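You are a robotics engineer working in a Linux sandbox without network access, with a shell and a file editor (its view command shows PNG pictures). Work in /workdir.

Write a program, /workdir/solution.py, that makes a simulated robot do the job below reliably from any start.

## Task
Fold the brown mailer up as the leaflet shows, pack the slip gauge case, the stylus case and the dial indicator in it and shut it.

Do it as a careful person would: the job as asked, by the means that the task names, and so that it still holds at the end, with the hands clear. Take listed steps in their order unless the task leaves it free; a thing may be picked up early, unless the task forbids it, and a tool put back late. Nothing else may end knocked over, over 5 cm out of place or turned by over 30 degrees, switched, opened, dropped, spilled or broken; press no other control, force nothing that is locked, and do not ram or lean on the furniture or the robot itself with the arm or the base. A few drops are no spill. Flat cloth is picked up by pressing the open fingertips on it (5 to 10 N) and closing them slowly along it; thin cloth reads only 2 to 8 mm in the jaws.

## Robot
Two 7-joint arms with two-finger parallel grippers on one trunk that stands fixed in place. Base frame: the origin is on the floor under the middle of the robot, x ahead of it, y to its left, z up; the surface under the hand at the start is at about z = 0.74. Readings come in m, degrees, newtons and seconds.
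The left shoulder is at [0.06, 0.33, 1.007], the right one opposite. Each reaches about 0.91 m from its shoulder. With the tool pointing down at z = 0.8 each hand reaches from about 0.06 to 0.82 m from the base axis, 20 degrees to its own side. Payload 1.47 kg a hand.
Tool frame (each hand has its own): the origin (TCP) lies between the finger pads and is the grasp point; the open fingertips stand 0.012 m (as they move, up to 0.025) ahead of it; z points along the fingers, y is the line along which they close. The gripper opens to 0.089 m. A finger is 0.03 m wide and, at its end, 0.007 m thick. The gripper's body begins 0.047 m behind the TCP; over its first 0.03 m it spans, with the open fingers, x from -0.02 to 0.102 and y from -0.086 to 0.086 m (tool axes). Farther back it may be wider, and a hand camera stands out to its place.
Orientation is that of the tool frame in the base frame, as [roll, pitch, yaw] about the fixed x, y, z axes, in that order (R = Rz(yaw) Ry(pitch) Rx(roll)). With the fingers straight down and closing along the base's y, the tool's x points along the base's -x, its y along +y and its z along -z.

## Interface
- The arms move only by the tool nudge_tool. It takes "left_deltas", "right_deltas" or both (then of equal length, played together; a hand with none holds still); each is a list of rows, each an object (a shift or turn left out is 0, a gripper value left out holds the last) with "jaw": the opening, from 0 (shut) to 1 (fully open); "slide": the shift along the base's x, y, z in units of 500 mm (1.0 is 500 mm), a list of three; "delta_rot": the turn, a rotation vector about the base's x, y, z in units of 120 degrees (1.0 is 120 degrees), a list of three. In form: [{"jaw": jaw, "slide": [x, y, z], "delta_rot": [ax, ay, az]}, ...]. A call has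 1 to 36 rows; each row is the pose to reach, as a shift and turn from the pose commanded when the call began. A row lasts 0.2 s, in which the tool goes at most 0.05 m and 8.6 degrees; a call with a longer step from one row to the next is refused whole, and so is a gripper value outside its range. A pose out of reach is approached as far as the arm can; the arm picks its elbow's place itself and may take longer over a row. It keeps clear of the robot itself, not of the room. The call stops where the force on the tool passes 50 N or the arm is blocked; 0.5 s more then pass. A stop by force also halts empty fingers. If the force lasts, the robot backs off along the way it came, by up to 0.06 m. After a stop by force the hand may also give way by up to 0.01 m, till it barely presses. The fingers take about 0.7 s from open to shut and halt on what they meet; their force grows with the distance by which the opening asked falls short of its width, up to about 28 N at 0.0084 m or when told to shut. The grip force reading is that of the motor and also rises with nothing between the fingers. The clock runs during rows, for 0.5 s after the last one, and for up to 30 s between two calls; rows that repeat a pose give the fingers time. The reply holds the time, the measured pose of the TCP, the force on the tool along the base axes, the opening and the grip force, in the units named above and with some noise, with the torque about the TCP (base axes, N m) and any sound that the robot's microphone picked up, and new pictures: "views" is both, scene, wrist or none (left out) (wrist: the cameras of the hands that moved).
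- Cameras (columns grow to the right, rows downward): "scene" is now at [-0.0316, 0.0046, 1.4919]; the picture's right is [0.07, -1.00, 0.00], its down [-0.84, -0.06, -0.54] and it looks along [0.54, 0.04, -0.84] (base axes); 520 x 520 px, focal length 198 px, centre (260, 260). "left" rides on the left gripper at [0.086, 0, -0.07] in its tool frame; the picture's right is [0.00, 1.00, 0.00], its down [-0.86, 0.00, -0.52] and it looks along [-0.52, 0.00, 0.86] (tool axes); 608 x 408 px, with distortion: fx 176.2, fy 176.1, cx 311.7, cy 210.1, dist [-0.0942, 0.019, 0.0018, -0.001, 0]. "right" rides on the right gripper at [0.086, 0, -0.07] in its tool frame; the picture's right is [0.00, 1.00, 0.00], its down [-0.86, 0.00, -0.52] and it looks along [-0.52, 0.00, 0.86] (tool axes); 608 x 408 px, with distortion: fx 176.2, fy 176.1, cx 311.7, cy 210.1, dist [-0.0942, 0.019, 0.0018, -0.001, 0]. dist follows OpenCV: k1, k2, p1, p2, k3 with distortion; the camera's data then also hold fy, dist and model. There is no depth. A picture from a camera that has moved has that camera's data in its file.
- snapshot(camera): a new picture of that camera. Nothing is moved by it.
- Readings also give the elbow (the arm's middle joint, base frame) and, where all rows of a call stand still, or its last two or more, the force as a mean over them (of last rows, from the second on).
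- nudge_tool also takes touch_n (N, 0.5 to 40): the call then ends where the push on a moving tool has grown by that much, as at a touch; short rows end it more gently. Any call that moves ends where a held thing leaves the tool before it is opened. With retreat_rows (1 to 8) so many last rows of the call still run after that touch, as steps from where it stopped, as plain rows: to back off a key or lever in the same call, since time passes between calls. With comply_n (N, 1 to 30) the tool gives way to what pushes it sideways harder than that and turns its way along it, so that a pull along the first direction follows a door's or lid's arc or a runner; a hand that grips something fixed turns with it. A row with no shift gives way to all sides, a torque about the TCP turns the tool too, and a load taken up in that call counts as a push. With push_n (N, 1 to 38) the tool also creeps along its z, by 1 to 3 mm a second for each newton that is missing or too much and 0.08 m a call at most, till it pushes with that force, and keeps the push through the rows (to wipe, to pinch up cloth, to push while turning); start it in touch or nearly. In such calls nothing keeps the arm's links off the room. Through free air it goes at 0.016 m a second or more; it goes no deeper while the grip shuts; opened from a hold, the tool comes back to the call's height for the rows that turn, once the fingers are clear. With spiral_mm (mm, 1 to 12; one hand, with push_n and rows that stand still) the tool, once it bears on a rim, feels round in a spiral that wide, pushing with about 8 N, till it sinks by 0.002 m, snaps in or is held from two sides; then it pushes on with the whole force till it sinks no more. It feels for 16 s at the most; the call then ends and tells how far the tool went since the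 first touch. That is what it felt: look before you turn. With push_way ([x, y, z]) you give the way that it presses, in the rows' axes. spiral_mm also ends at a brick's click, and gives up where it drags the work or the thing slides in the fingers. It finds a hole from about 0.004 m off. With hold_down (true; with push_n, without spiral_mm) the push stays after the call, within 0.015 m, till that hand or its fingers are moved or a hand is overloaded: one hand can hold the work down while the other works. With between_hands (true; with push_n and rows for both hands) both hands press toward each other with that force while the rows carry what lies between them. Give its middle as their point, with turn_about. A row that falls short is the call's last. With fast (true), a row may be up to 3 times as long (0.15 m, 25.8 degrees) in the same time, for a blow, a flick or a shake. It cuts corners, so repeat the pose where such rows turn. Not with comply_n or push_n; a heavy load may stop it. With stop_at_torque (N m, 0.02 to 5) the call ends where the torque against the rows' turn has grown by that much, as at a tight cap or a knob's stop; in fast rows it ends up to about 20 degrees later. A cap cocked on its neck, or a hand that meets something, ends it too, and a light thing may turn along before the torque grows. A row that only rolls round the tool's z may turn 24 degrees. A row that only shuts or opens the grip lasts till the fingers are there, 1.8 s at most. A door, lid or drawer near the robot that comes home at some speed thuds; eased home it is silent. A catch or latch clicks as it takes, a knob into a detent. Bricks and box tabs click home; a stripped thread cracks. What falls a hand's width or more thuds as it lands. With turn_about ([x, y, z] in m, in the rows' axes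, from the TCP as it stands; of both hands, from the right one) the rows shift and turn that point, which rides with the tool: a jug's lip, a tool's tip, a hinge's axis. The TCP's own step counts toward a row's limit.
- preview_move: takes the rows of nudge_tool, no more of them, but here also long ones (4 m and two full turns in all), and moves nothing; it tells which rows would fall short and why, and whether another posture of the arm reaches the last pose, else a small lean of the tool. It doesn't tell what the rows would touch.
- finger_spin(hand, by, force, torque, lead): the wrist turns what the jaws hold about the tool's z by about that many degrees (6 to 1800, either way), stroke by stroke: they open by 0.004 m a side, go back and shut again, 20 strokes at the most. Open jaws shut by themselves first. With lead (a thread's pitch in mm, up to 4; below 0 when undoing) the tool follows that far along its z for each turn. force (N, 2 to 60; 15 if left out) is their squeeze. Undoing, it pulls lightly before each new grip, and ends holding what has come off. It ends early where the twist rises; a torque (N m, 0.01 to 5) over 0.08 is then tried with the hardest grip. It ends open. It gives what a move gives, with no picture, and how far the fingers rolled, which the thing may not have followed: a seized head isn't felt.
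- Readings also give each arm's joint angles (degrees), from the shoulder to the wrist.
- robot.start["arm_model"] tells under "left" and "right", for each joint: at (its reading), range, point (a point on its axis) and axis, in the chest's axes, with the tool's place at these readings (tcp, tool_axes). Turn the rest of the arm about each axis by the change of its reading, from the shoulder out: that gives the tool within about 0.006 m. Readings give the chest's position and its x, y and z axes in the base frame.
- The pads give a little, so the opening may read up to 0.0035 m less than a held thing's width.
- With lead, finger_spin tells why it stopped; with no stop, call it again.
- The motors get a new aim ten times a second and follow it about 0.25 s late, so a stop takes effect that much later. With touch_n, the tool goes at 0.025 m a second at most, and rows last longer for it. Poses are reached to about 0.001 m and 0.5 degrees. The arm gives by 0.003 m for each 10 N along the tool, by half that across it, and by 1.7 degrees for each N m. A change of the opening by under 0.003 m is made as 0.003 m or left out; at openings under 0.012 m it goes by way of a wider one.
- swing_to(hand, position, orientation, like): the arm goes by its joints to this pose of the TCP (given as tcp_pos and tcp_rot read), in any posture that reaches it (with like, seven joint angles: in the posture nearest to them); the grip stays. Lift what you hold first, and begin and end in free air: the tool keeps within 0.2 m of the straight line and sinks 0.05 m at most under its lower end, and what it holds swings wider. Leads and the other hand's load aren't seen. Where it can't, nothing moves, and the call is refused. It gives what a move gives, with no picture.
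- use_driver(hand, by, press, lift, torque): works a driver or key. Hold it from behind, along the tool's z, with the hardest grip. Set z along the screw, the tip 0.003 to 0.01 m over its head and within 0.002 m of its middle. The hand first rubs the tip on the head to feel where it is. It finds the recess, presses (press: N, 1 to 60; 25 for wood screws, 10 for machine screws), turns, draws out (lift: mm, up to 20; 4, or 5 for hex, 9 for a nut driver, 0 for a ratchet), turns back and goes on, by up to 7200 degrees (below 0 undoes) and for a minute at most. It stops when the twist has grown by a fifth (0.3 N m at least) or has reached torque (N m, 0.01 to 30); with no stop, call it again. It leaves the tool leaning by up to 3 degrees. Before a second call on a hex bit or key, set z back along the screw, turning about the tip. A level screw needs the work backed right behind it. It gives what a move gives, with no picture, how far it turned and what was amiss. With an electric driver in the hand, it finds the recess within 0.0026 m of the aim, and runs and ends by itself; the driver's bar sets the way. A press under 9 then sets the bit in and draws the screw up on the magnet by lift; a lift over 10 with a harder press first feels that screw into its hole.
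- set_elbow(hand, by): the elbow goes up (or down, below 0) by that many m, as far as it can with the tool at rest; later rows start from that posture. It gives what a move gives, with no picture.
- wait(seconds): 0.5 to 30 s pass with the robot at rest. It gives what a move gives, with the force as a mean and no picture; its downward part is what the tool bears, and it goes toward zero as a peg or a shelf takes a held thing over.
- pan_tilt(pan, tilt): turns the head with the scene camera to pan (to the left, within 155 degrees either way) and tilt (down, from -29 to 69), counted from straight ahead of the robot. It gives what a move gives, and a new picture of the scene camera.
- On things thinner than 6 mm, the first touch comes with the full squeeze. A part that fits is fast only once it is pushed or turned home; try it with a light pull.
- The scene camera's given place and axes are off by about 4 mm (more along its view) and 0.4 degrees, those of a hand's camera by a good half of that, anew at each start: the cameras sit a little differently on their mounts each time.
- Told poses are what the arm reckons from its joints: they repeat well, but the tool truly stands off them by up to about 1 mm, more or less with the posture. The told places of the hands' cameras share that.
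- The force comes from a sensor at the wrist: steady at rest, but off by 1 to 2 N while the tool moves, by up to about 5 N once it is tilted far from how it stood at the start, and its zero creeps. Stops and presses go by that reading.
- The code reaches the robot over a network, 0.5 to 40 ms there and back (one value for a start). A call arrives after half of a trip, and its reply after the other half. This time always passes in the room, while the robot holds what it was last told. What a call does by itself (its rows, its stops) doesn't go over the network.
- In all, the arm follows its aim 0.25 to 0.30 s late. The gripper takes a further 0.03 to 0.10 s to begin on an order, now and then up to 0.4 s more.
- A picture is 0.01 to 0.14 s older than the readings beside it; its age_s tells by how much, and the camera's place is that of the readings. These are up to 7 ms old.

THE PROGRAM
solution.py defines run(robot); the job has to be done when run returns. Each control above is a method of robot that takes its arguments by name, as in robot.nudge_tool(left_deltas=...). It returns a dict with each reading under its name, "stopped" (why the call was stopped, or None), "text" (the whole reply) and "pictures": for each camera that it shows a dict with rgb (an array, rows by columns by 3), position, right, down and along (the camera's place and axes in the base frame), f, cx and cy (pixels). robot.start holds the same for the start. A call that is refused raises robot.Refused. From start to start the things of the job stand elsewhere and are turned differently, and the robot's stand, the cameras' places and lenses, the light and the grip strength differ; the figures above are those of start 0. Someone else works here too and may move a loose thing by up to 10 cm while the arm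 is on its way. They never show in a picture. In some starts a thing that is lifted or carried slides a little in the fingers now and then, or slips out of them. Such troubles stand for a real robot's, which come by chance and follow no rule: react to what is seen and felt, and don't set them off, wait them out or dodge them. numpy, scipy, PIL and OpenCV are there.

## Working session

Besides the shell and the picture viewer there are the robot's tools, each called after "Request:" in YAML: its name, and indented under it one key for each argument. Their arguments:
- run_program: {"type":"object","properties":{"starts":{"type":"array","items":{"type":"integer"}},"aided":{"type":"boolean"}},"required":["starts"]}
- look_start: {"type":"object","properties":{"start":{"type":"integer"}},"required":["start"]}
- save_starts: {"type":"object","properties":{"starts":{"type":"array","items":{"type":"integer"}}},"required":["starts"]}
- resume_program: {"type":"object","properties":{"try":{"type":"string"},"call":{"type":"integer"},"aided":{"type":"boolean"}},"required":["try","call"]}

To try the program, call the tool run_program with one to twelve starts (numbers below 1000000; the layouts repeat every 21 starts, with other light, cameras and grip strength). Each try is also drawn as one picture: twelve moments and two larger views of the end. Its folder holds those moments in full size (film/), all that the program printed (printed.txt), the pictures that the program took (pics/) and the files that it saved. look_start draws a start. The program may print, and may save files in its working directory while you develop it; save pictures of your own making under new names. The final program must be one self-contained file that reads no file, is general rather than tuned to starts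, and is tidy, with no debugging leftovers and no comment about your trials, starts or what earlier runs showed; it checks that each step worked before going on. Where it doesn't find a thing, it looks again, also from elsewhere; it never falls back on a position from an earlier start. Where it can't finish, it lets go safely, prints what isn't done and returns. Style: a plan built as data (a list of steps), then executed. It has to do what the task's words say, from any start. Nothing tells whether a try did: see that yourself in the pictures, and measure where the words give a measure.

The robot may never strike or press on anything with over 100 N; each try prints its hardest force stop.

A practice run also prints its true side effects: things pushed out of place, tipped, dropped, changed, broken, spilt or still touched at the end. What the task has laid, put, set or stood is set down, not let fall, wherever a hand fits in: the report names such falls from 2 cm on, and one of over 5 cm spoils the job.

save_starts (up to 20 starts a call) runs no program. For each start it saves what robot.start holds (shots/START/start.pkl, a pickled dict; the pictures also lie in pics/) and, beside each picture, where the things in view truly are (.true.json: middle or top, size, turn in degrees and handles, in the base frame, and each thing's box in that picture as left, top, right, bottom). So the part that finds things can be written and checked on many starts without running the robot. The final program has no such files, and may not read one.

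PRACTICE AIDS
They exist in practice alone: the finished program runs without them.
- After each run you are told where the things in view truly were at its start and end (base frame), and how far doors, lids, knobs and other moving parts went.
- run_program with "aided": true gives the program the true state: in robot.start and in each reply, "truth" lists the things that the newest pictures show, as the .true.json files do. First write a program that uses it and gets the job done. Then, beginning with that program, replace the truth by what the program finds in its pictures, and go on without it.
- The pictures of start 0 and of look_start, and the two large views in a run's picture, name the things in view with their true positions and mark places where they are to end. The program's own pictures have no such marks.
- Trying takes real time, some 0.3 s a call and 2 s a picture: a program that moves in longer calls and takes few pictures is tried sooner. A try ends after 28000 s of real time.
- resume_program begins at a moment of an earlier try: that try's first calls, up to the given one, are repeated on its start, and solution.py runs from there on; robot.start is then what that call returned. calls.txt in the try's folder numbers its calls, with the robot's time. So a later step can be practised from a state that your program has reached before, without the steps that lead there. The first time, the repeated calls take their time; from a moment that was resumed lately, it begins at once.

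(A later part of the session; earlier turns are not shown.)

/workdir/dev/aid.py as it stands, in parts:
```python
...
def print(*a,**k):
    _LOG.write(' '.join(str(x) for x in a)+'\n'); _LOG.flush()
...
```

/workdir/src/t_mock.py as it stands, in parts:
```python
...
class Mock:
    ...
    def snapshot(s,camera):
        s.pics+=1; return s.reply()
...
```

```bash
cd /workdir/runs; echo 217; awk '/^== 3 /,/^== 4 /' 062_start217/log.txt | grep -vE '^(SWING|  File)' | cut -c1-170; echo 212; awk '/^== 3 /,/^== 4 /' 062_start212/log.txt | grep -vE '^(SWING|  File)' | cut -c1-170
```

```text
217
== 3 fold the front wall up call 131 t162 real 289
  fit 6 [493.3  -1.6 -89.9  -0.8] [0.3 0.4 0.1 1.3] 618 19
looked t164 P(493.3,-1.6,-89.9) front wall~-1 B(0.4,-1.3,1.0;-0)  
ready t168 L(-29,-150,50)F(-0,0,-0)w0q[28,5,18,139,-3,36,-131] R(-15,42,49)F(0,0,-0)w0q[21,42,8,84,19,67,-47] B(0,-1,1;-0)  
push t177 L(-30,-136,0)F(-2,-12,6)w0 R(-16,48,5)F(3,1,22)w0 B(-1,5,1;-0)  
STOP stopped in row 4 (right hand): the force on the tool passed its limit at 50 N (the readings are from after the stop); the commanded pose is now the measured one
FAILED         push_n=13, push_way=(self.axes @ -unit(arc((first + last) / 2 - 5))).tolist())
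            ^^^^^^^^^^^^^^^^^^^^^^^^^^^^^^^^^^^^^^^^^^^^^^^^^^^^^^^^^^^^^^^^^^^^^^^^^^^^^^
    return self.arms.move({hand: points}, **options)
           ~~~~~~~~~~~~~~^^^^^^^^^^^^^^^^^^^^^^^^^^^
    require('touch_n' in options, stopped)
    ~~~~~~~^^^^^^^^^^^^^^^^^^^^^^^^^^^^^^^
    raise Trouble(complaint)
<run_path>.Trouble: stopped in row 4 (right hand): the force on the tool passed its limit at 50 N (the readings are from after the stop); the commanded pose is now the me

failed t180 L(-32,-129,19)F(-0,0,-0)w0q[26,13,18,136,-6,34,-131] R(-16,52,6)F(0,-0,2)w0q[21,47,8,83,18,62,-48] B(-1,11,1;-1)  
  fit 6 [506.5  -0.7 -90.6   0.7] [0.3 0.4 0.1 1.3] 605 17
looked t197 P(506.5,-0.7,-90.6) front wall~1 B(1.3,-0.5,1.0;-0)  
ready t202 L(-30,-151,50)F(-0,-0,-0)w0q[28,6,17,138,-3,36,-133] R(-15,42,51)F(0,0,-0)w0q[25,44,2,80,22,69,-48] B(1,-0,1;-0)  
push t210 L(-30,-136,0)F(-2,-10,4)w0 R(-16,48,5)F(2,0,21)w0 B(0,5,1;-0)  
arc t212 L(-32,-128,20)F(-3,-12,-1)w0 R(-16,51,5)F(2,3,22)w0 B(-1,8,1;-1) fw=18 
  astray left [ 7.1 -1.6  4.3] 1.1 0.5 213.5
push t218 L(-30,-132,0)F(-2,-14,7)w0 R(-16,51,5)F(2,4,22)w0 B(-1,8,1;-1)  
arc t221 L(-30,-92,56)F(0,-3,-1)w0 R(-16,52,5)F(1,5,21)w0 B(-1,9,1;-1) fw=68 
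  astray left [2.5 0.8 1.3] 0.4 0.4 222.6
over t226 L(-29,-44,31)F(-1,-3,3)w0 R(-15,42,5)F(1,5,21)w0 B(0,0,1;-1) fw=134 
  astray right [ -1.8  -1.1 -16.1] 0.3 0.4 228.6
  fit 6 [512.1  -0.1 -91.8  66.1] [0.6 0.6 0.1 0.6] 588 9
looked t232 P(512.1,-0.1,-91.8) front wall~66 B(0.9,-1.0,1.0;-0) fw=66 
== 4 fold the back wall up call 180 t232 real 433
212
== 3 fold the front wall up call 74 t111 real 206
  fit 6 [495.1   5.4 -90.9  -0.2] [0.4 0.4 0.1 1.3] 467 23
looked t112 P(495.1,5.4,-90.9) front wall~-0 B(-0.6,-1.1,2.0;-0)  
ready t117 L(-29,-150,49)F(-0,-0,-0)w0q[28,4,18,141,-2,35,-134] R(-15,42,50)F(1,-0,-0)w0q[21,43,8,83,19,67,-46] B(-1,-1,2;-0)  
push t125 L(-30,-140,-0)F(-2,-14,6)w0 R(-16,44,4)F(4,-5,21)w0 B(-2,1,1;-0)  
arc t128 L(-32,-130,19)F(-2,-12,-2)w0 R(-16,50,4)F(1,4,21)w0 B(-2,8,2;-1) fw=16 
  astray left [ 7.3 -2.4  4.3] 1.3 0.2 129.3
push t134 L(-30,-133,1)F(-1,-14,6)w0 R(-16,51,4)F(3,3,23)w0 B(-2,8,1;-1)  
arc t137 L(-31,-89,57)F(0,-0,-0)w0 R(-16,52,4)F(2,5,22)w0 B(-2,11,1;-1) fw=12 
over t142 L(-30,-44,30)F(0,0,-0)w0 R(-14,44,4)F(2,7,21)w0 B(0,15,1;-2) fw=13 
  astray right [ -1.8  -1.1 -17.1] 0.1 0.7 144.9
  fit 6 [514.    5.5 -93.6  13.3] [0.4 0.4 0.1 1.2] 593 22
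looked t148 P(514.0,5.5,-93.6) front wall~13 B(-0.4,-1.0,2.0;1) fw=13 
FAILED Traceback (most recent call last):
    step.method(job, *step.arguments)
    ~~~~~~~~~~~^^^^^^^^^^^^^^^^^^^^^^
    require(self.folds['front wall'] > 52, 'the front wall does not stay up')
    ~~~~~~~^^^^^^^^^^^^^^^^^^^^^^^^^^^^^^^^^^^^^^^^^^^^^^^^^^^^^^^^^^^^^^^^^^
    raise Trouble(complaint)
<run_path>.Trouble: the front wall does not stay up

failed t148 L(-143,-76,180)F(-0,0,-0)w89q[13,-6,12,130,2,56,-143] R(147,-62,180)F(0,-0,0)w89q[10,-6,16,129,2,56,-139] B(-0,-1,2;1)  
  fit 6 [514.6   5.1 -93.6  12.8] [0.3 0.4 0.1 1.1] 601 24
looked t159 P(514.6,5.1,-93.6) front wall~13 B(-0.8,-1.6,2.0;1) fw=13 
  fit 1 [514.4   5.4 -93.6] [0.3 0.5 0.1] 604 14
seen t162 P(514.4,5.4,-93.6) front wall~13 B(-0.5,-1.4,2.0;1) fw=13 
  items {'slip': array([ 482., -487.,  -58.]), 'styl': array([ 597., -470.,  -56.]), 'dial': array([681., 441.,  33.])}
stroked t168 L(-94,-7,4)F(-2,1,4)w0q[19,24,6,124,10,30,-144] R(133,20,3)F(-1,1,4)w0q[16,24,6,123,10,30,-148] B(22,-23,1;4)  
  astray left [-1.1  0.  -2.5] 0.5 0.5 168.5
  fit 1 [489.6 -15.8 -90.4] [0.5 0.6 0.1] 451 1
seen t170 P(489.6,-15.8,-90.4) front wall~13 B(0.2,-0.6,2.0;0) fw=13 
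  items {'slip': array([ 481., -486.,  -58.]), 'styl': array([ 596., -470.,  -55.]), 'dial': array([679., 439.,  33.])}
  fit 1 [490.3 -16.6 -90.4] [0.4 0.4 0.1] 455 15
looked t173 P(490.3,-16.6,-90.4) front wall~13 B(-0.5,-1.4,2.0;0) fw=13 
ready t177 L(-29,-150,51)F(0,-0,-0)w0q[29,6,19,138,-3,36,-130] R(-15,42,49)F(0,-0,-1)w0q[21,40,6,88,20,66,-49] B(-1,-1,2;0)  
push t185 L(-31,-135,-1)F(-1,-12,2)w0 R(-16,48,4)F(3,-0,21)w0 B(-2,5,1;0)  
arc t188 L(-31,-125,23)F(-3,-10,2)w0 R(-16,49,4)F(3,1,21)w0 B(-2,7,1;0) fw=33 
  astray left [ 5.9 -1.3  1.6] 0.6 0.5 189.6
push t195 L(-30,-132,0)F(-1,-14,6)w0 R(-16,49,4)F(3,2,21)w0 B(-2,7,1;0)  
arc t197 L(-30,-86,53)F(-0,-3,-1)w0 R(-16,50,4)F(3,2,21)w0 B(-3,7,1;-1) fw=76 
over t202 L(-30,-44,32)F(-1,-4,3)w0 R(-15,42,4)F(2,2,21)w0 B(-2,-1,1;-1) fw=135 
  astray right [ -1.5  -0.5 -14.7] 0.4 0.6 205.3
  fit 6 [494.5 -15.9 -90.7  66.7] [0.6 0.6 0.1 0.6] 572 14
looked t209 P(494.5,-15.9,-90.7) front wall~67 B(-0.9,-0.6,1.0;-0) fw=67 
== 4 fold the back wall up call 145 t209 real 418
```

```bash
cd /workdir && cat > solution.py <<'E'
def run(robot):
    r = robot.start
    print([r[h + k] for h in ('left', 'right') for k in ('_tcp_pos', '_contact_force', '_gripper_width')], r['stopped'])
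    seen = {}
    for c in ('left', 'right'):
        seen.update({t['name'][13:]: t.get('now') for t in robot.snapshot(camera=c)['truth'] if 'now' in t})
    print(seen)
E
```

```text
(no output)
```

Request:
resume_program:
  try: "059_start209"
  call: 216
  aided: true

```text
start 209: the program ran to its end; ended at 369 s after 2 calls; force stops 0; side effects: gauge mailer left front ear is still touched; gauge mailer left back ear is still touched; picture: runs/063_start209/film.png
truly, at the start (base frame, m): brown mailer middle [0.605, -0.089, 0.741], turned 54.0 degrees; slip gauge case middle [0.407, -0.362, 0.749], turned -168.0 degrees; brown mailer inside top [0.602, -0.087, 0.743], turned 54.0 degrees; stylus case middle [0.589, -0.384, 0.748], turned 68.0 degrees; dial indicator middle [0.439, 0.321, 0.748], turned -124.0 degrees; brown mailer right lid wing middle [0.52, 0.111, 0.741], turned to 0.0 degrees (shut 90.0, open 0.0); brown mailer lid middle [0.454, 0.021, 0.741], turned to -0.0 degrees (shut 90.0, open 0.0); brown mailer right back ear middle [0.602, 0.065, 0.741], turned to 0.0 degrees (shut 90.0, open 0.0); brown mailer tuck flap middle [0.383, 0.074, 0.741], turned to -0.0 degrees (shut 90.0, open 0.0); brown mailer back wall middle [0.529, -0.033, 0.741], turned to -0.0 degrees (shut 90.0, open 0.0); brown mailer left inner wall middle [0.485, -0.252, 0.741], turned to 0.0 degrees (shut 90.0, open 0.0); brown mailer right outer wall middle [0.682, 0.017, 0.741], turned to 0.0 degrees (shut 90.0, open 0.0); brown mailer left lid wing middle [0.388, -0.068, 0.741], turned to 0.0 degrees (shut 90.0, open 0.0); brown mailer left wall top middle [0.506, -0.224, 0.741], turned to 0.0 degrees (shut 90.0, open 0.0); brown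 mailer right wall top middle [0.703, 0.046, 0.741], turned to 0.0 degrees (shut 90.0, open 0.0); brown mailer left outer wall middle [0.527, -0.195, 0.741], turned to 0.0 degrees (shut 90.0, open 0.0)
truly, at the end (base frame, m): brown mailer middle [0.494, -0.01, 0.742], turned -90.0 degrees; slip gauge case middle [0.426, -0.482, 0.749], turned -64.0 degrees; brown mailer inside top [0.498, -0.01, 0.743], turned -90.0 degrees; dial indicator middle [0.463, 0.46, 0.748], turned 143.0 degrees; brown mailer left front ear middle [0.46, 0.085, 0.772], turned to 90.0 degrees (shut 90.0, open 0.0); brown mailer left back ear middle [0.528, 0.085, 0.774], turned to 90.0 degrees (shut 90.0, open 0.0); brown mailer left outer wall middle [0.493, 0.121, 0.742], turned to 0.1 degrees (shut 90.0, open 0.0); brown mailer right inner wall middle [0.494, -0.212, 0.742], turned to -0.0 degrees (shut 90.0, open 0.0); brown mailer left wall top middle [0.493, 0.157, 0.742], turned to -0.6 degrees (shut 90.0, open 0.0); brown mailer right wall top middle [0.494, -0.177, 0.742], turned to 0.1 degrees (shut 90.0, open 0.0); brown mailer front wall middle [0.433, -0.01, 0.774], turned to 91.7 degrees (shut 90.0, open 0.0); brown mailer left inner wall middle [0.493, 0.192, 0.742], turned to 0.5 degrees (shut 90.0, open 0.0); brown mailer back wall middle [0.556, -0.01, 0.774], turned to 88.3 degrees (shut 90.0, open 0.0); brown mailer left lid wing middle [0.557, 0.102, 0.867], turned to -1.3 degrees (shut 90.0, open 0.0); brown mailer right outer wall middle [0.494, -0.141, 0.742], turned to 0.1 degrees (shut 90.0, open 0.0); brown mailer lid middle [0.557, -0.01, 0.866], turned to 2.6 degrees (shut 90.0, open 0.0)
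truly, parts that move: brown mailer right lid wing turns from 90 (shut) to 0 (open) degrees: 0 at the start, -5.2 to 13.4 on the way, -1.3 at the end; brown mailer lid turns from 90 (shut) to 0 (open) degrees: -0 at the start, -3.1 to 7.3 on the way, 2.6 at the end; brown mailer right back ear turns from 90 (shut) to 0 (open) degrees: 0 at the start, -6.1 to 172 on the way, 93.4 at the end; brown mailer tuck flap turns from 90 (shut) to 0 (open) degrees: -0 at the start, -0 to -0 on the way, 0 at the end; brown mailer back wall turns from 90 (shut) to 0 (open) degrees: -0 at the start, -0 to 89.7 on the way, 88.3 at the end; brown mailer left inner wall turns from 90 (shut) to 0 (open) degrees: 0 at the start, 0 to 2.9 on the way, 0.5 at the end; brown mailer right outer wall turns from 90 (shut) to 0 (open) degrees: 0 at the start, -0.1 to 0.3 on the way, 0.1 at the end; brown mailer left lid wing turns from 90 (shut) to 0 (open) degrees: 0 at the start, -5.4 to 1.1 on the way, -1.3 at the end
[[0.4869, 0.085, 0.7746], [0.0, 0.3, 0.2], 0.0029, [0.4709, -0.2749, 0.7659], [0.0, 0.0, 1.3], 0.0] None
{'left front ear': 90.0, 'left back ear': 90.0, 'left outer wall': 0.1, 'right inner wall': -0.0, 'left wall top': -0.6, 'right wall top': 0.1, 'front wall': 91.7, 'left inner wall': 0.5, 'back wall': 88.3, 'left lid wing': -1.3, 'right outer wall': 0.1}
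```

Request:
resume_program:
  try: "059_start209"
  call: 220
  aided: true

```text
start 209: the program ran to its end; ended at 375 s after 2 calls; force stops 0; side effects: gauge mailer left front ear is still touched; gauge mailer left back ear is still touched; gauge mailer right inner is still touched; picture: runs/064_start209/film.png
truly, at the start (base frame, m): brown mailer middle [0.605, -0.089, 0.741], turned 54.0 degrees; slip gauge case middle [0.407, -0.362, 0.749], turned -168.0 degrees; brown mailer inside top [0.602, -0.087, 0.743], turned 54.0 degrees; stylus case middle [0.589, -0.384, 0.748], turned 68.0 degrees; dial indicator middle [0.439, 0.321, 0.748], turned -124.0 degrees; brown mailer right lid wing middle [0.52, 0.111, 0.741], turned to 0.0 degrees (shut 90.0, open 0.0); brown mailer lid middle [0.454, 0.021, 0.741], turned to -0.0 degrees (shut 90.0, open 0.0); brown mailer right back ear middle [0.602, 0.065, 0.741], turned to 0.0 degrees (shut 90.0, open 0.0); brown mailer tuck flap middle [0.383, 0.074, 0.741], turned to -0.0 degrees (shut 90.0, open 0.0); brown mailer back wall middle [0.529, -0.033, 0.741], turned to -0.0 degrees (shut 90.0, open 0.0); brown mailer left inner wall middle [0.485, -0.252, 0.741], turned to 0.0 degrees (shut 90.0, open 0.0); brown mailer right outer wall middle [0.682, 0.017, 0.741], turned to 0.0 degrees (shut 90.0, open 0.0); brown mailer left lid wing middle [0.388, -0.068, 0.741], turned to 0.0 degrees (shut 90.0, open 0.0); brown mailer left wall top middle [0.506, -0.224, 0.741], turned to 0.0 degrees (shut 90.0, open 0.0); brown mailer right wall top middle [0.703, 0.046, 0.741], turned to 0.0 degrees (shut 90.0, open 0.0); brown mailer left outer wall middle [0.527, -0.195, 0.741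], turned to 0.0 degrees (shut 90.0, open 0.0)
truly, at the end (base frame, m): brown mailer middle [0.493, -0.01, 0.742], turned -90.0 degrees; slip gauge case middle [0.426, -0.482, 0.749], turned -64.0 degrees; brown mailer inside top [0.497, -0.01, 0.743], turned -90.0 degrees; dial indicator middle [0.463, 0.46, 0.748], turned 143.0 degrees; brown mailer left front ear middle [0.458, 0.085, 0.774], turned to 90.2 degrees (shut 90.0, open 0.0); brown mailer right inner wall middle [0.494, -0.112, 0.845], turned to 5.9 degrees (shut 90.0, open 0.0); brown mailer left back ear middle [0.533, 0.085, 0.777], turned to 90.2 degrees (shut 90.0, open 0.0); brown mailer left outer wall middle [0.493, 0.121, 0.742], turned to 0.8 degrees (shut 90.0, open 0.0); brown mailer right wall top middle [0.494, -0.116, 0.81], turned to 6.6 degrees (shut 90.0, open 0.0); brown mailer left wall top middle [0.493, 0.157, 0.742], turned to -0.4 degrees (shut 90.0, open 0.0); brown mailer right outer wall middle [0.494, -0.112, 0.774], turned to 83.5 degrees (shut 90.0, open 0.0); brown mailer right front ear middle [0.459, -0.103, 0.774], turned to 93.2 degrees (shut 90.0, open 0.0); brown mailer right lid wing middle [0.575, -0.121, 0.866], turned to -1.3 degrees (shut 90.0, open 0.0); brown mailer front wall middle [0.431, -0.01, 0.774], turned to 88.1 degrees (shut 90.0, open 0.0); brown mailer right back ear middle [0.534, -0.103, 0.777], turned to 93.4 degrees (shut 90.0, open 0.0); brown mailer left inner wall middle [0.493, 0.192, 0.743], turned to 0.5 degrees (shut 90.0, open 0.0)
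truly, parts that move: brown mailer right lid wing turns from 90 (shut) to 0 (open) degrees: 0 at the start, -1.3 to 0 on the way, -1.3 at the end; brown mailer lid turns from 90 (shut) to 0 (open) degrees: -0 at the start, -0 to -0 on the way, -0 at the end; brown mailer right back ear turns from 90 (shut) to 0 (open) degrees: 0 at the start, 0 to 93.4 on the way, 93.4 at the end; brown mailer tuck flap turns from 90 (shut) to 0 (open) degrees: -0 at the start, -0 to -0 on the way, -0 at the end; brown mailer back wall turns from 90 (shut) to 0 (open) degrees: -0 at the start, -0 to 88.3 on the way, 79.8 at the end; brown mailer left inner wall turns from 90 (shut) to 0 (open) degrees: 0 at the start, 0 to 0.5 on the way, 0.5 at the end; brown mailer right outer wall turns from 90 (shut) to 0 (open) degrees: 0 at the start, -0.4 to 83.5 on the way, 83.5 at the end; brown mailer left lid wing turns from 90 (shut) to 0 (open) degrees: 0 at the start, -1.3 to 0 on the way, -1.3 at the end
[[0.4859, 0.0846, 0.7751], [-0.5, 0.7, 3.9], 0.0029, [0.4707, -0.1358, 0.8632], [-0.1, -0.3, 2.3], 0.0] None
{'left front ear': 90.2, 'right inner wall': 5.9, 'left back ear': 90.2, 'left outer wall': 0.8, 'right wall top': 6.6, 'left wall top': -0.4, 'right outer wall': 83.5, 'right front ear': 93.2, 'right lid wing': -1.3, 'front wall': 88.1, 'right back ear': 93.4}
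```

```bash
cd /workdir && cat > solution.py <<'E'
def run(robot):
    r = robot.start
    print([r[h + k] for h in ('left', 'right') for k in ('_tcp_pos', '_tcp_rot', '_contact_force', '_ft_torque', '_gripper_width', '_gripper_force')], r['stopped'], r['text'][:300].replace('\n', '|'))
    seen = {}
    for c in ('left', 'right', 'scene'):
        seen.update({t['name'][13:]: t.get('now') for t in robot.snapshot(camera=c)['truth'] if 'now' in t})
    print({k: seen.get(k) for k in ('front wall', 'back wall')})
E
grep -h "STOP" runs/05[78]*/log.txt runs/062*/log.txt | cut -c1-90 | sed 's/row [0-9]*/row N/' | sort | uniq -c; for d in runs/062*; do a=$(grep '^== 8 ' $d/log.txt | sed 's/.*call \([0-9]*\).*/\1/'); echo $d $(awk -v a=$a '$1>a && $1<=a+10 {print $(NF-1), $NF}' $d/trace.txt); done
```

```text
      3 STOP stopped in row N (left hand): the held thing left the tool; the commanded pose is no
     11 STOP stopped in row N (left hand): the held thing left the tool; the commanded pose is now
      1 STOP stopped in row N (right hand): the force on the tool passed its limit at 50 N (the re
      5 STOP stopped in row N (right hand): the held thing left the tool; the commanded pose is n
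      8 STOP stopped in row N (right hand): the held thing left the tool; the commanded pose is no
runs/062_start209 fw89.6 bw86.5 fw89.6 bw86.5 fw89.6 bw86.5 fw89.6 bw86.4 fw89.6 bw86.5 fw89.6 bw86.5 fw89.6 bw86.5? fw89.6 bw86.5? fw89.6 bw86.5? fw89.7 bw86.5?
runs/062_start211 fw90.6 bw87.5 fw90.6 bw87.5 fw90.5 bw87.5 fw90.5 bw87.5 fw90.5 bw87.5 fw90.5 bw87.5 fw90.5 bw87.5? fw90.4 bw87.5? fw90.3 bw87.5? fw90.2 bw87.5?
runs/062_start212 fw90.1 bw86.7 fw90.2 bw86.7 fw90.2 bw86.8 fw90.2 bw86.8 fw90.2 bw86.8 fw90.2 bw86.8 fw90.2 bw86.8? fw90.1 bw86.8? fw90.1 bw86.8? fw90.0 bw86.8?
runs/062_start213 fw89.4 bw87.1 fw89.4 bw87.0 fw89.4 bw87.0 fw89.3 bw87.0 fw89.3 bw87.0 fw89.3 bw87.0 fw89.3 bw87.0? fw89.1 bw87.0? fw89.0 bw87.0? fw88.9 bw87.0?
runs/062_start214 fw90.7 bw86.9 fw90.7 bw86.9 fw90.7 bw86.9 fw90.7 bw86.9 fw90.7 bw86.9 fw90.8 bw87.0 fw90.8 bw87.0? fw90.9 bw87.0? fw90.9 bw87.0? fw91.0 bw87.0?
runs/062_start215 fw90.5 bw87.6 fw90.4 bw87.6 fw90.4 bw87.6 fw90.4 bw87.6 fw90.4 bw87.6 fw90.3 bw87.6 fw90.3 bw87.6? fw90.1 bw87.6? fw90.1 bw87.6? fw89.9 bw87.6?
runs/062_start216 fw89.3 bw86.0 fw89.3 bw86.0 fw89.3 bw86.0 fw89.2 bw86.0 fw89.2 bw86.0 fw89.2 bw86.0 fw89.2 bw86.0? fw89.1 bw86.0? fw89.1 bw86.0? fw89.0 bw86.0?
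runs/062_start217 fw91.2 bw87.3 fw91.2 bw87.3 fw91.2 bw87.2 fw91.1 bw87.2 fw91.1 bw87.2 fw91.1 bw87.2 fw91.1 bw87.2? fw91.0 bw87.2? fw90.9 bw87.2? fw90.9 bw87.2?
```

Request:
resume_program:
  try: "059_start209"
  call: 217
  aided: true

```text
start 209: the program ran to its end; ended at 370 s after 3 calls; force stops 0; side effects: gauge mailer left front ear is still touched; gauge mailer left back ear is still touched; picture: runs/065_start209/film.png
truly, at the start (base frame, m): brown mailer middle [0.605, -0.089, 0.741], turned 54.0 degrees; slip gauge case middle [0.407, -0.362, 0.749], turned -168.0 degrees; brown mailer inside top [0.602, -0.087, 0.743], turned 54.0 degrees; stylus case middle [0.589, -0.384, 0.748], turned 68.0 degrees; dial indicator middle [0.439, 0.321, 0.748], turned -124.0 degrees; brown mailer right lid wing middle [0.52, 0.111, 0.741], turned to 0.0 degrees (shut 90.0, open 0.0); brown mailer lid middle [0.454, 0.021, 0.741], turned to -0.0 degrees (shut 90.0, open 0.0); brown mailer right back ear middle [0.602, 0.065, 0.741], turned to 0.0 degrees (shut 90.0, open 0.0); brown mailer tuck flap middle [0.383, 0.074, 0.741], turned to -0.0 degrees (shut 90.0, open 0.0); brown mailer back wall middle [0.529, -0.033, 0.741], turned to -0.0 degrees (shut 90.0, open 0.0); brown mailer left inner wall middle [0.485, -0.252, 0.741], turned to 0.0 degrees (shut 90.0, open 0.0); brown mailer right outer wall middle [0.682, 0.017, 0.741], turned to 0.0 degrees (shut 90.0, open 0.0); brown mailer left lid wing middle [0.388, -0.068, 0.741], turned to 0.0 degrees (shut 90.0, open 0.0); brown mailer left wall top middle [0.506, -0.224, 0.741], turned to 0.0 degrees (shut 90.0, open 0.0); brown mailer right wall top middle [0.703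, 0.046, 0.741], turned to 0.0 degrees (shut 90.0, open 0.0); brown mailer left outer wall middle [0.527, -0.195, 0.741], turned to 0.0 degrees (shut 90.0, open 0.0)
truly, at the end (base frame, m): brown mailer middle [0.493, -0.009, 0.755], turned -90.0 degrees; slip gauge case middle [0.426, -0.482, 0.749], turned -64.0 degrees; brown mailer inside top [0.497, -0.009, 0.756], turned -90.0 degrees; dial indicator middle [0.463, 0.46, 0.748], turned 143.0 degrees; brown mailer left front ear middle [0.458, 0.089, 0.774], turned to 89.7 degrees (shut 90.0, open 0.0); brown mailer left outer wall middle [0.493, 0.121, 0.742], turned to 7.9 degrees (shut 90.0, open 0.0); brown mailer left back ear middle [0.533, 0.09, 0.777], turned to 89.5 degrees (shut 90.0, open 0.0); brown mailer right inner wall middle [0.493, -0.21, 0.782], turned to -0.0 degrees (shut 90.0, open 0.0); brown mailer left wall top middle [0.493, 0.156, 0.742], turned to -0.4 degrees (shut 90.0, open 0.0); brown mailer right wall top middle [0.493, -0.175, 0.777], turned to 0.1 degrees (shut 90.0, open 0.0); brown mailer left inner wall middle [0.493, 0.192, 0.742], turned to 0.5 degrees (shut 90.0, open 0.0); brown mailer front wall middle [0.43, -0.005, 0.787], turned to 87.9 degrees (shut 90.0, open 0.0); brown mailer back wall middle [0.56, -0.005, 0.787], turned to 79.7 degrees (shut 90.0, open 0.0); brown mailer left lid wing middle [0.575, 0.118, 0.863], turned to -1.3 degrees (shut 90.0, open 0.0); brown mailer right outer wall middle [0.493, -0.139, 0.773], turned to -0.4 degrees (shut 90.0, open 0.0); brown mailer lid middle [0.574, 0.007, 0.877], turned to 2.6 degrees (shut 90.0, open 0.0)
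truly, parts that move: brown mailer right lid wing turns from 90 (shut) to 0 (open) degrees: 0 at the start, 0 to 0 on the way, 0 at the end; brown mailer lid turns from 90 (shut) to 0 (open) degrees: -0 at the start, -0 to 2.6 on the way, 2.6 at the end; brown mailer right back ear turns from 90 (shut) to 0 (open) degrees: 0 at the start, 0 to 0 on the way, 0 at the end; brown mailer tuck flap turns from 90 (shut) to 0 (open) degrees: -0 at the start, -0 to -0 on the way, -0 at the end; brown mailer back wall turns from 90 (shut) to 0 (open) degrees: -0 at the start, -0 to 88.3 on the way, 79.7 at the end; brown mailer left inner wall turns from 90 (shut) to 0 (open) degrees: 0 at the start, 0 to 0.5 on the way, 0.5 at the end; brown mailer right outer wall turns from 90 (shut) to 0 (open) degrees: 0 at the start, -0.4 to 0.1 on the way, -0.4 at the end; brown mailer left lid wing turns from 90 (shut) to 0 (open) degrees: 0 at the start, -1.3 to 0 on the way, -1.3 at the end
[[0.4863, 0.0896, 0.7754], [-171.1, 17.6, -177.3], [-0.6, -0.4, 1.8], [0.08, -0.07, -0.01], 0.0032, 25.2, [0.4707, -0.2749, 0.7663], [140.0, -0.1, -180.0], [-0.2, 0.0, 1.4], [-0.14, -0.03, 0.01], 0.0, 22.5] None t: 369.9|left_tcp_pos: [0.4863, 0.0896, 0.7754]|left_tcp_rot: [-171.1, 17.6, -177.3]|left_contact_force: [-0.6, -0.4, 1.8]|left_ft_torque: [0.08, -0.07, -0.01]|left_gripper_width: 0.0032|left_gripper_force: 25.2|left_joint angles: [-1.1, 20.1, 24.3, 136.7, -53.0, 8.4, -106.7]|left_elbow: [0.2059, 0.
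{'front wall': 87.9, 'back wall': 79.7}
```

```bash
cd /workdir/src && mkdir -p /tmp/b062 && cp *.py /tmp/b062/ && sed -n 478,545p e_job.py && sed -n 805,852p e_job.py | grep -n "Step" && cat t_mock.py | head -60
```

```text
        """The point that puts the inner fingertip x out from the middle and z up."""
        s = SIDE[hand]
        R = aim([-s * sin(lean), 0, -cos(lean)], [0, -1, 0])
        return self.at([s * (x + opening / 2 * cos(lean)), -25, z - opening / 2 * sin(lean)], R, opening)

    def roll_side(self, hand):
        """Raises the side wall, rolls it over the ears and snaps it in, while the other hand holds the box."""
        holder = OTHER[hand]

        def pinch(*values):
            return self.side_pinch(hand, *values)

        def rising(angle, r=116):
            return pinch(HALF_X + r * cos(angle) + 7 * sin(angle), MID + r * sin(angle) - 7 * cos(angle), np.interp(angle, (6, 25), (42, 60)), 0)

        def rolling(angle, opening=None):
            reach = np.interp(angle, (110, 150), (38, 47))
            crease, r = (HALF_X, reach + 6.7) if angle < 90 else (91.6, reach)
            x, z = crease - r * sin(angle) + MID * cos(angle), MID + WALL + r * cos(angle) + MID * sin(angle)
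            lean = np.interp(angle, (0, 90, 130, 155), (60, 45, 20, -3))
            return pinch(x, z, lean, opening or max(np.interp(angle, (0, 60, 70), (60, 66, 0)), (100.3 - x) / cos(lean)))

        def closing(x, z, lean):
            return pinch(x, z, lean, (100.3 - 38 * sin(lean) - x) / cos(lean))
        self.arms.swing(hand, 'elbow out', pinch(255, 70, 40, 0)[1])
        self.go(hand, pinch(265, 150, 40, 0), pinch(255, 50, 40, 0), pinch(250, 8, 40, 0))
        st(self, 'beside', True)  #D
        level = (*self.arms.goal[holder], None)
        self.go(holder, self.tilted(holder, 9))
        self.go(hand, pinch(218, 6, 40, 0), pinch(214, 20, 42, 0))
        self.go(holder, level)
        st(self, 'level')  #D
        self.go(hand, *[rising(angle) for angle in np.linspace(14, 50, 5)], *[rising(*row) for row in ramp((50, 116), (5, 90, 110))])
        st(self, 'risen', True)  #D
        self.go(hand, *[rolling(0, opening) for opening in range(10, 61, 10)], *[rolling(angle) for angle in np.linspace(10, 110, 15)])
        st(self, 'roll110')  #D
        self.go(hand, *[rolling(angle) for angle in np.linspace(117, 155, 7)], closing(66, 17, -5), closing(61, 8, -8))
        st(self, 'deep', True)  #D
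        self.go(hand, *[closing(*row) for row in ramp((61, 8, -8), (4, 73, 8.5, -8), (6, 83, 9.5, -5), (4, 91, 10, 0))], *[(None, None, 0)] * 2)
        st(self, 'closed')  #D
        require(6 < self.arms.opening(hand) < 14, f'the {hand} wall does not fold down inside')
        self.folds.update({'front wall': UPRIGHT, 'back wall': UPRIGHT, f'{hand} outer wall': 90, f'{hand} wall top': 93, f'{hand} inner wall': 86})

    def seat_tabs(self, hand):
        """Presses on top of the side wall till its tabs click home."""
        s, R = SIDE[hand], from_front(0)
        self.go(hand, *[(None, None, 26)] * 2, self.at([s * 95, -20, 85], R, 26))
        for y, force in ((-20, 24), (15, 30), (-30, 30)):
            self.go(hand, self.at([s * 95, y, 85], R), STAY, self.at([s * 95, y, 72], R))
            self.press(hand, force, rows=6)
            st(self, 'pressed')  #D
            self.lift(hand, by=35)
            if self.arms.clicks >= 2 * sum(self.folds[f'{side} outer wall'] > 0 for side in HANDS):
                return
        raise Trouble(f'the tabs of the {hand} wall do not click home')

    def take_side(self, hand):
        self.go(hand, self.side_pinch(hand, 82, 90, 0, 26), self.side_pinch(hand, 82, 35, 0, 26), (None, None, 0))
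        st(self, 'side held', True)  #D
        require(6 < self.arms.opening(hand) < 14, f'the {hand} wall is not between the fingers')

    def leave_side(self, hand):
        self.go(hand, *[(None, None, 24)] * 2, self.shifted(hand, [0, -25 * (self.tip(hand)[2] < 20), 85]))

    # -------- packing

    def grip(self, name, place, lean, above=0, opening=0):
        """The point for a grip across the thing, as it lies at that place, with the camera opposite its x."""
23:Step = namedtuple('Step', 'words method arguments tries', defaults=((), 1))
25:    Step('find the blank and the things to pack', Job.survey, tries=2),
26:    Step('make room and slide the blank to the work place', Job.make_room, tries=6),
27:    Step('calibrate the hand cameras', Job.calibrate, tries=3),
28:    Step('fold the front wall up', Job.raise_front_wall, tries=6),
29:    Step('fold the back wall up', Job.raise_back_wall, tries=4),
30:    Step('fold the right ears in', Job.fold_ears, ['right'], tries=3),
31:    Step('fold the left ears in', Job.fold_ears, ['left'], tries=3),
32:    Step('set the walls square', Job.square_up, tries=4),
33:    Step('roll the right wall over its ears', Job.roll_side, ['right']),
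34:    Step('click the right tabs home', Job.seat_tabs, ['right']),
35:    Step('take hold of the right wall', Job.take_side, ['right']),
36:    Step('let go of the left ears', Job.leave_side, ['left']),
37:    Step('roll the left wall over its ears', Job.roll_side, ['left']),
38:    Step('click the left tabs home', Job.seat_tabs, ['left']),
39:    Step('let go of the right wall', Job.leave_side, ['right']),
40:    Step('bring the elbows up', Job.elbows_up, tries=3),
41:    *[Step(f'pack the {name}', Job.pack, [name], tries=6) for name in ITEMS],
42:    Step('take hold of the wings', Job.take_wings, tries=4),
43:    Step('fold the wings in', Job.fold_wings),
44:    Step('take hold of the tuck flap', Job.take_tuck),
45:    Step('fold the tuck flap', Job.fold_tuck),
46:    Step('shut the lid', Job.shut),
47:    Step('make sure that the lid stays shut', Job.feel_lid, tries=2),
"""kinematic stand-in with stubbed vision: python3 t_mock.py START [v]"""
import sys,pickle,json,os,numpy as np
from scipy.spatial.transform import Rotation
os.makedirs('/tmp/mock',exist_ok=True); os.chdir('/tmp/mock')
G={}
exec(open('/workdir/solution.py').read(),G)
N=int(sys.argv[1]); V=len(sys.argv)>2
out=[]
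class Mock:
    class Refused(Exception): pass
    def __init__(s,n):
        s.start=pickle.load(open(f'/workdir/shots/{n}/start.pkl','rb')); s.th={}
        for c in ('scene','left','right'):
            for x in json.load(open(f'/workdir/shots/{n}/pics/000_{c}.true.json'))['things']: s.th[x['name']]=x
        s.K={h:G['Linkage'](s.start,h) for h in('left','right')}
        s.q={h:np.array(s.start[h+'_joint angles']) for h in s.K}; s.w={h:.0888 for h in s.K}; s.t=0; s.calls=0; s.pics=0; s.step=''; s.seen=set()
    def reply(s):
        r=dict(s.start); r['t']=s.t; r['text']=''; r['stopped']=None; s.calls+=1
        for h in s.K:
            p,R=s.K[h].forward(s.q[h])[:2]
            r[h+'_tcp_pos']=(p/1000).tolist(); r[h+'_tcp_rot']=Rotation.from_matrix(R).as_euler('xyz',degrees=True).tolist()
            r[h+'_joint angles']=s.q[h].round(1).tolist(); r[h+'_gripper_width']=s.w[h] if h not in JOB[0].arms.carried else .05
        return r
    def snapshot(s,camera):
        s.pics+=1; return s.reply()
    def nudge_tool(s,left_deltas=None,right_deltas=None,**k):
        for h,rows in(('left',left_deltas),('right',right_deltas)):
            if not rows: continue
            p0,R0=s.K[h].forward(s.q[h])[:2]; assert len(rows)<=36
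            for r in rows:
                P,RR=p0+np.array(r['slide'])*500,Rotation.from_rotvec(np.radians(np.array(r['delta_rot'])*120)).as_matrix()@R0
                s.q[h]=s.K[h].solve(s.q[h],P,RR); a,b=s.K[h].forward(s.q[h])[:2]; m=np.linalg.norm([*(a-P)/300,*np.radians(G['twist'](b,RR))])
                if 'jaw' in r: s.w[h]=r['jaw']*.0888
                mg=np.minimum(s.q[h]-s.K[h].low,s.K[h].high-s.q[h])
                if (mg.min()<1 or m>.01) and (s.step,h,m>.01) not in s.seen: s.seen.add((s.step,h,m>.01)); out.append(f"{'MISS' if m>.01 else 'lim'}:{s.step}{h[0]}q{mg.argmin()+1}"); G['dbg']('LIMIT',h,s.q[h].round(),m)
        s.t+=.2*len(left_deltas or right_deltas)+.5
        return s.reply()
    def wait(s,seconds):
        s.t+=seconds; return s.reply()
    def swing_to(s,hand,position,orientation,like=None):
        s.q[hand]=np.array(like); s.t+=4; return s.reply()
M=Mock(N); JOB=[]
sin,cos=G['sin'],G['cos']
def tr(name):
    t=M.th[name]; T=np.array([*np.array(t['centre'][:2])*1000,t['yaw']])
    return np.array([T[0]-13*sin(T[2]),T[1]+13*cos(T[2]),T[2]-90]) if 'dial' in name else T
J=G['Job']; init=J.__init__
def _init(j,r): init(j,r); JOB.append(j)
J.__init__=_init
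def locate(j,views,free=()):
    if j.place is None: j.place=tr('brown mailer')
    return True
J.locate=locate
def note(j,views,names,radius=0):
    for n in names:
        if n not in j.lying: j.lying[n]=tr(n)
    return []
J.note_items=note; J.standing_out=lambda *a:False
G['fit_item']=lambda v,i,m,p:p.copy()
G['Eyes'].calibrate=lambda e,v,p:True
```

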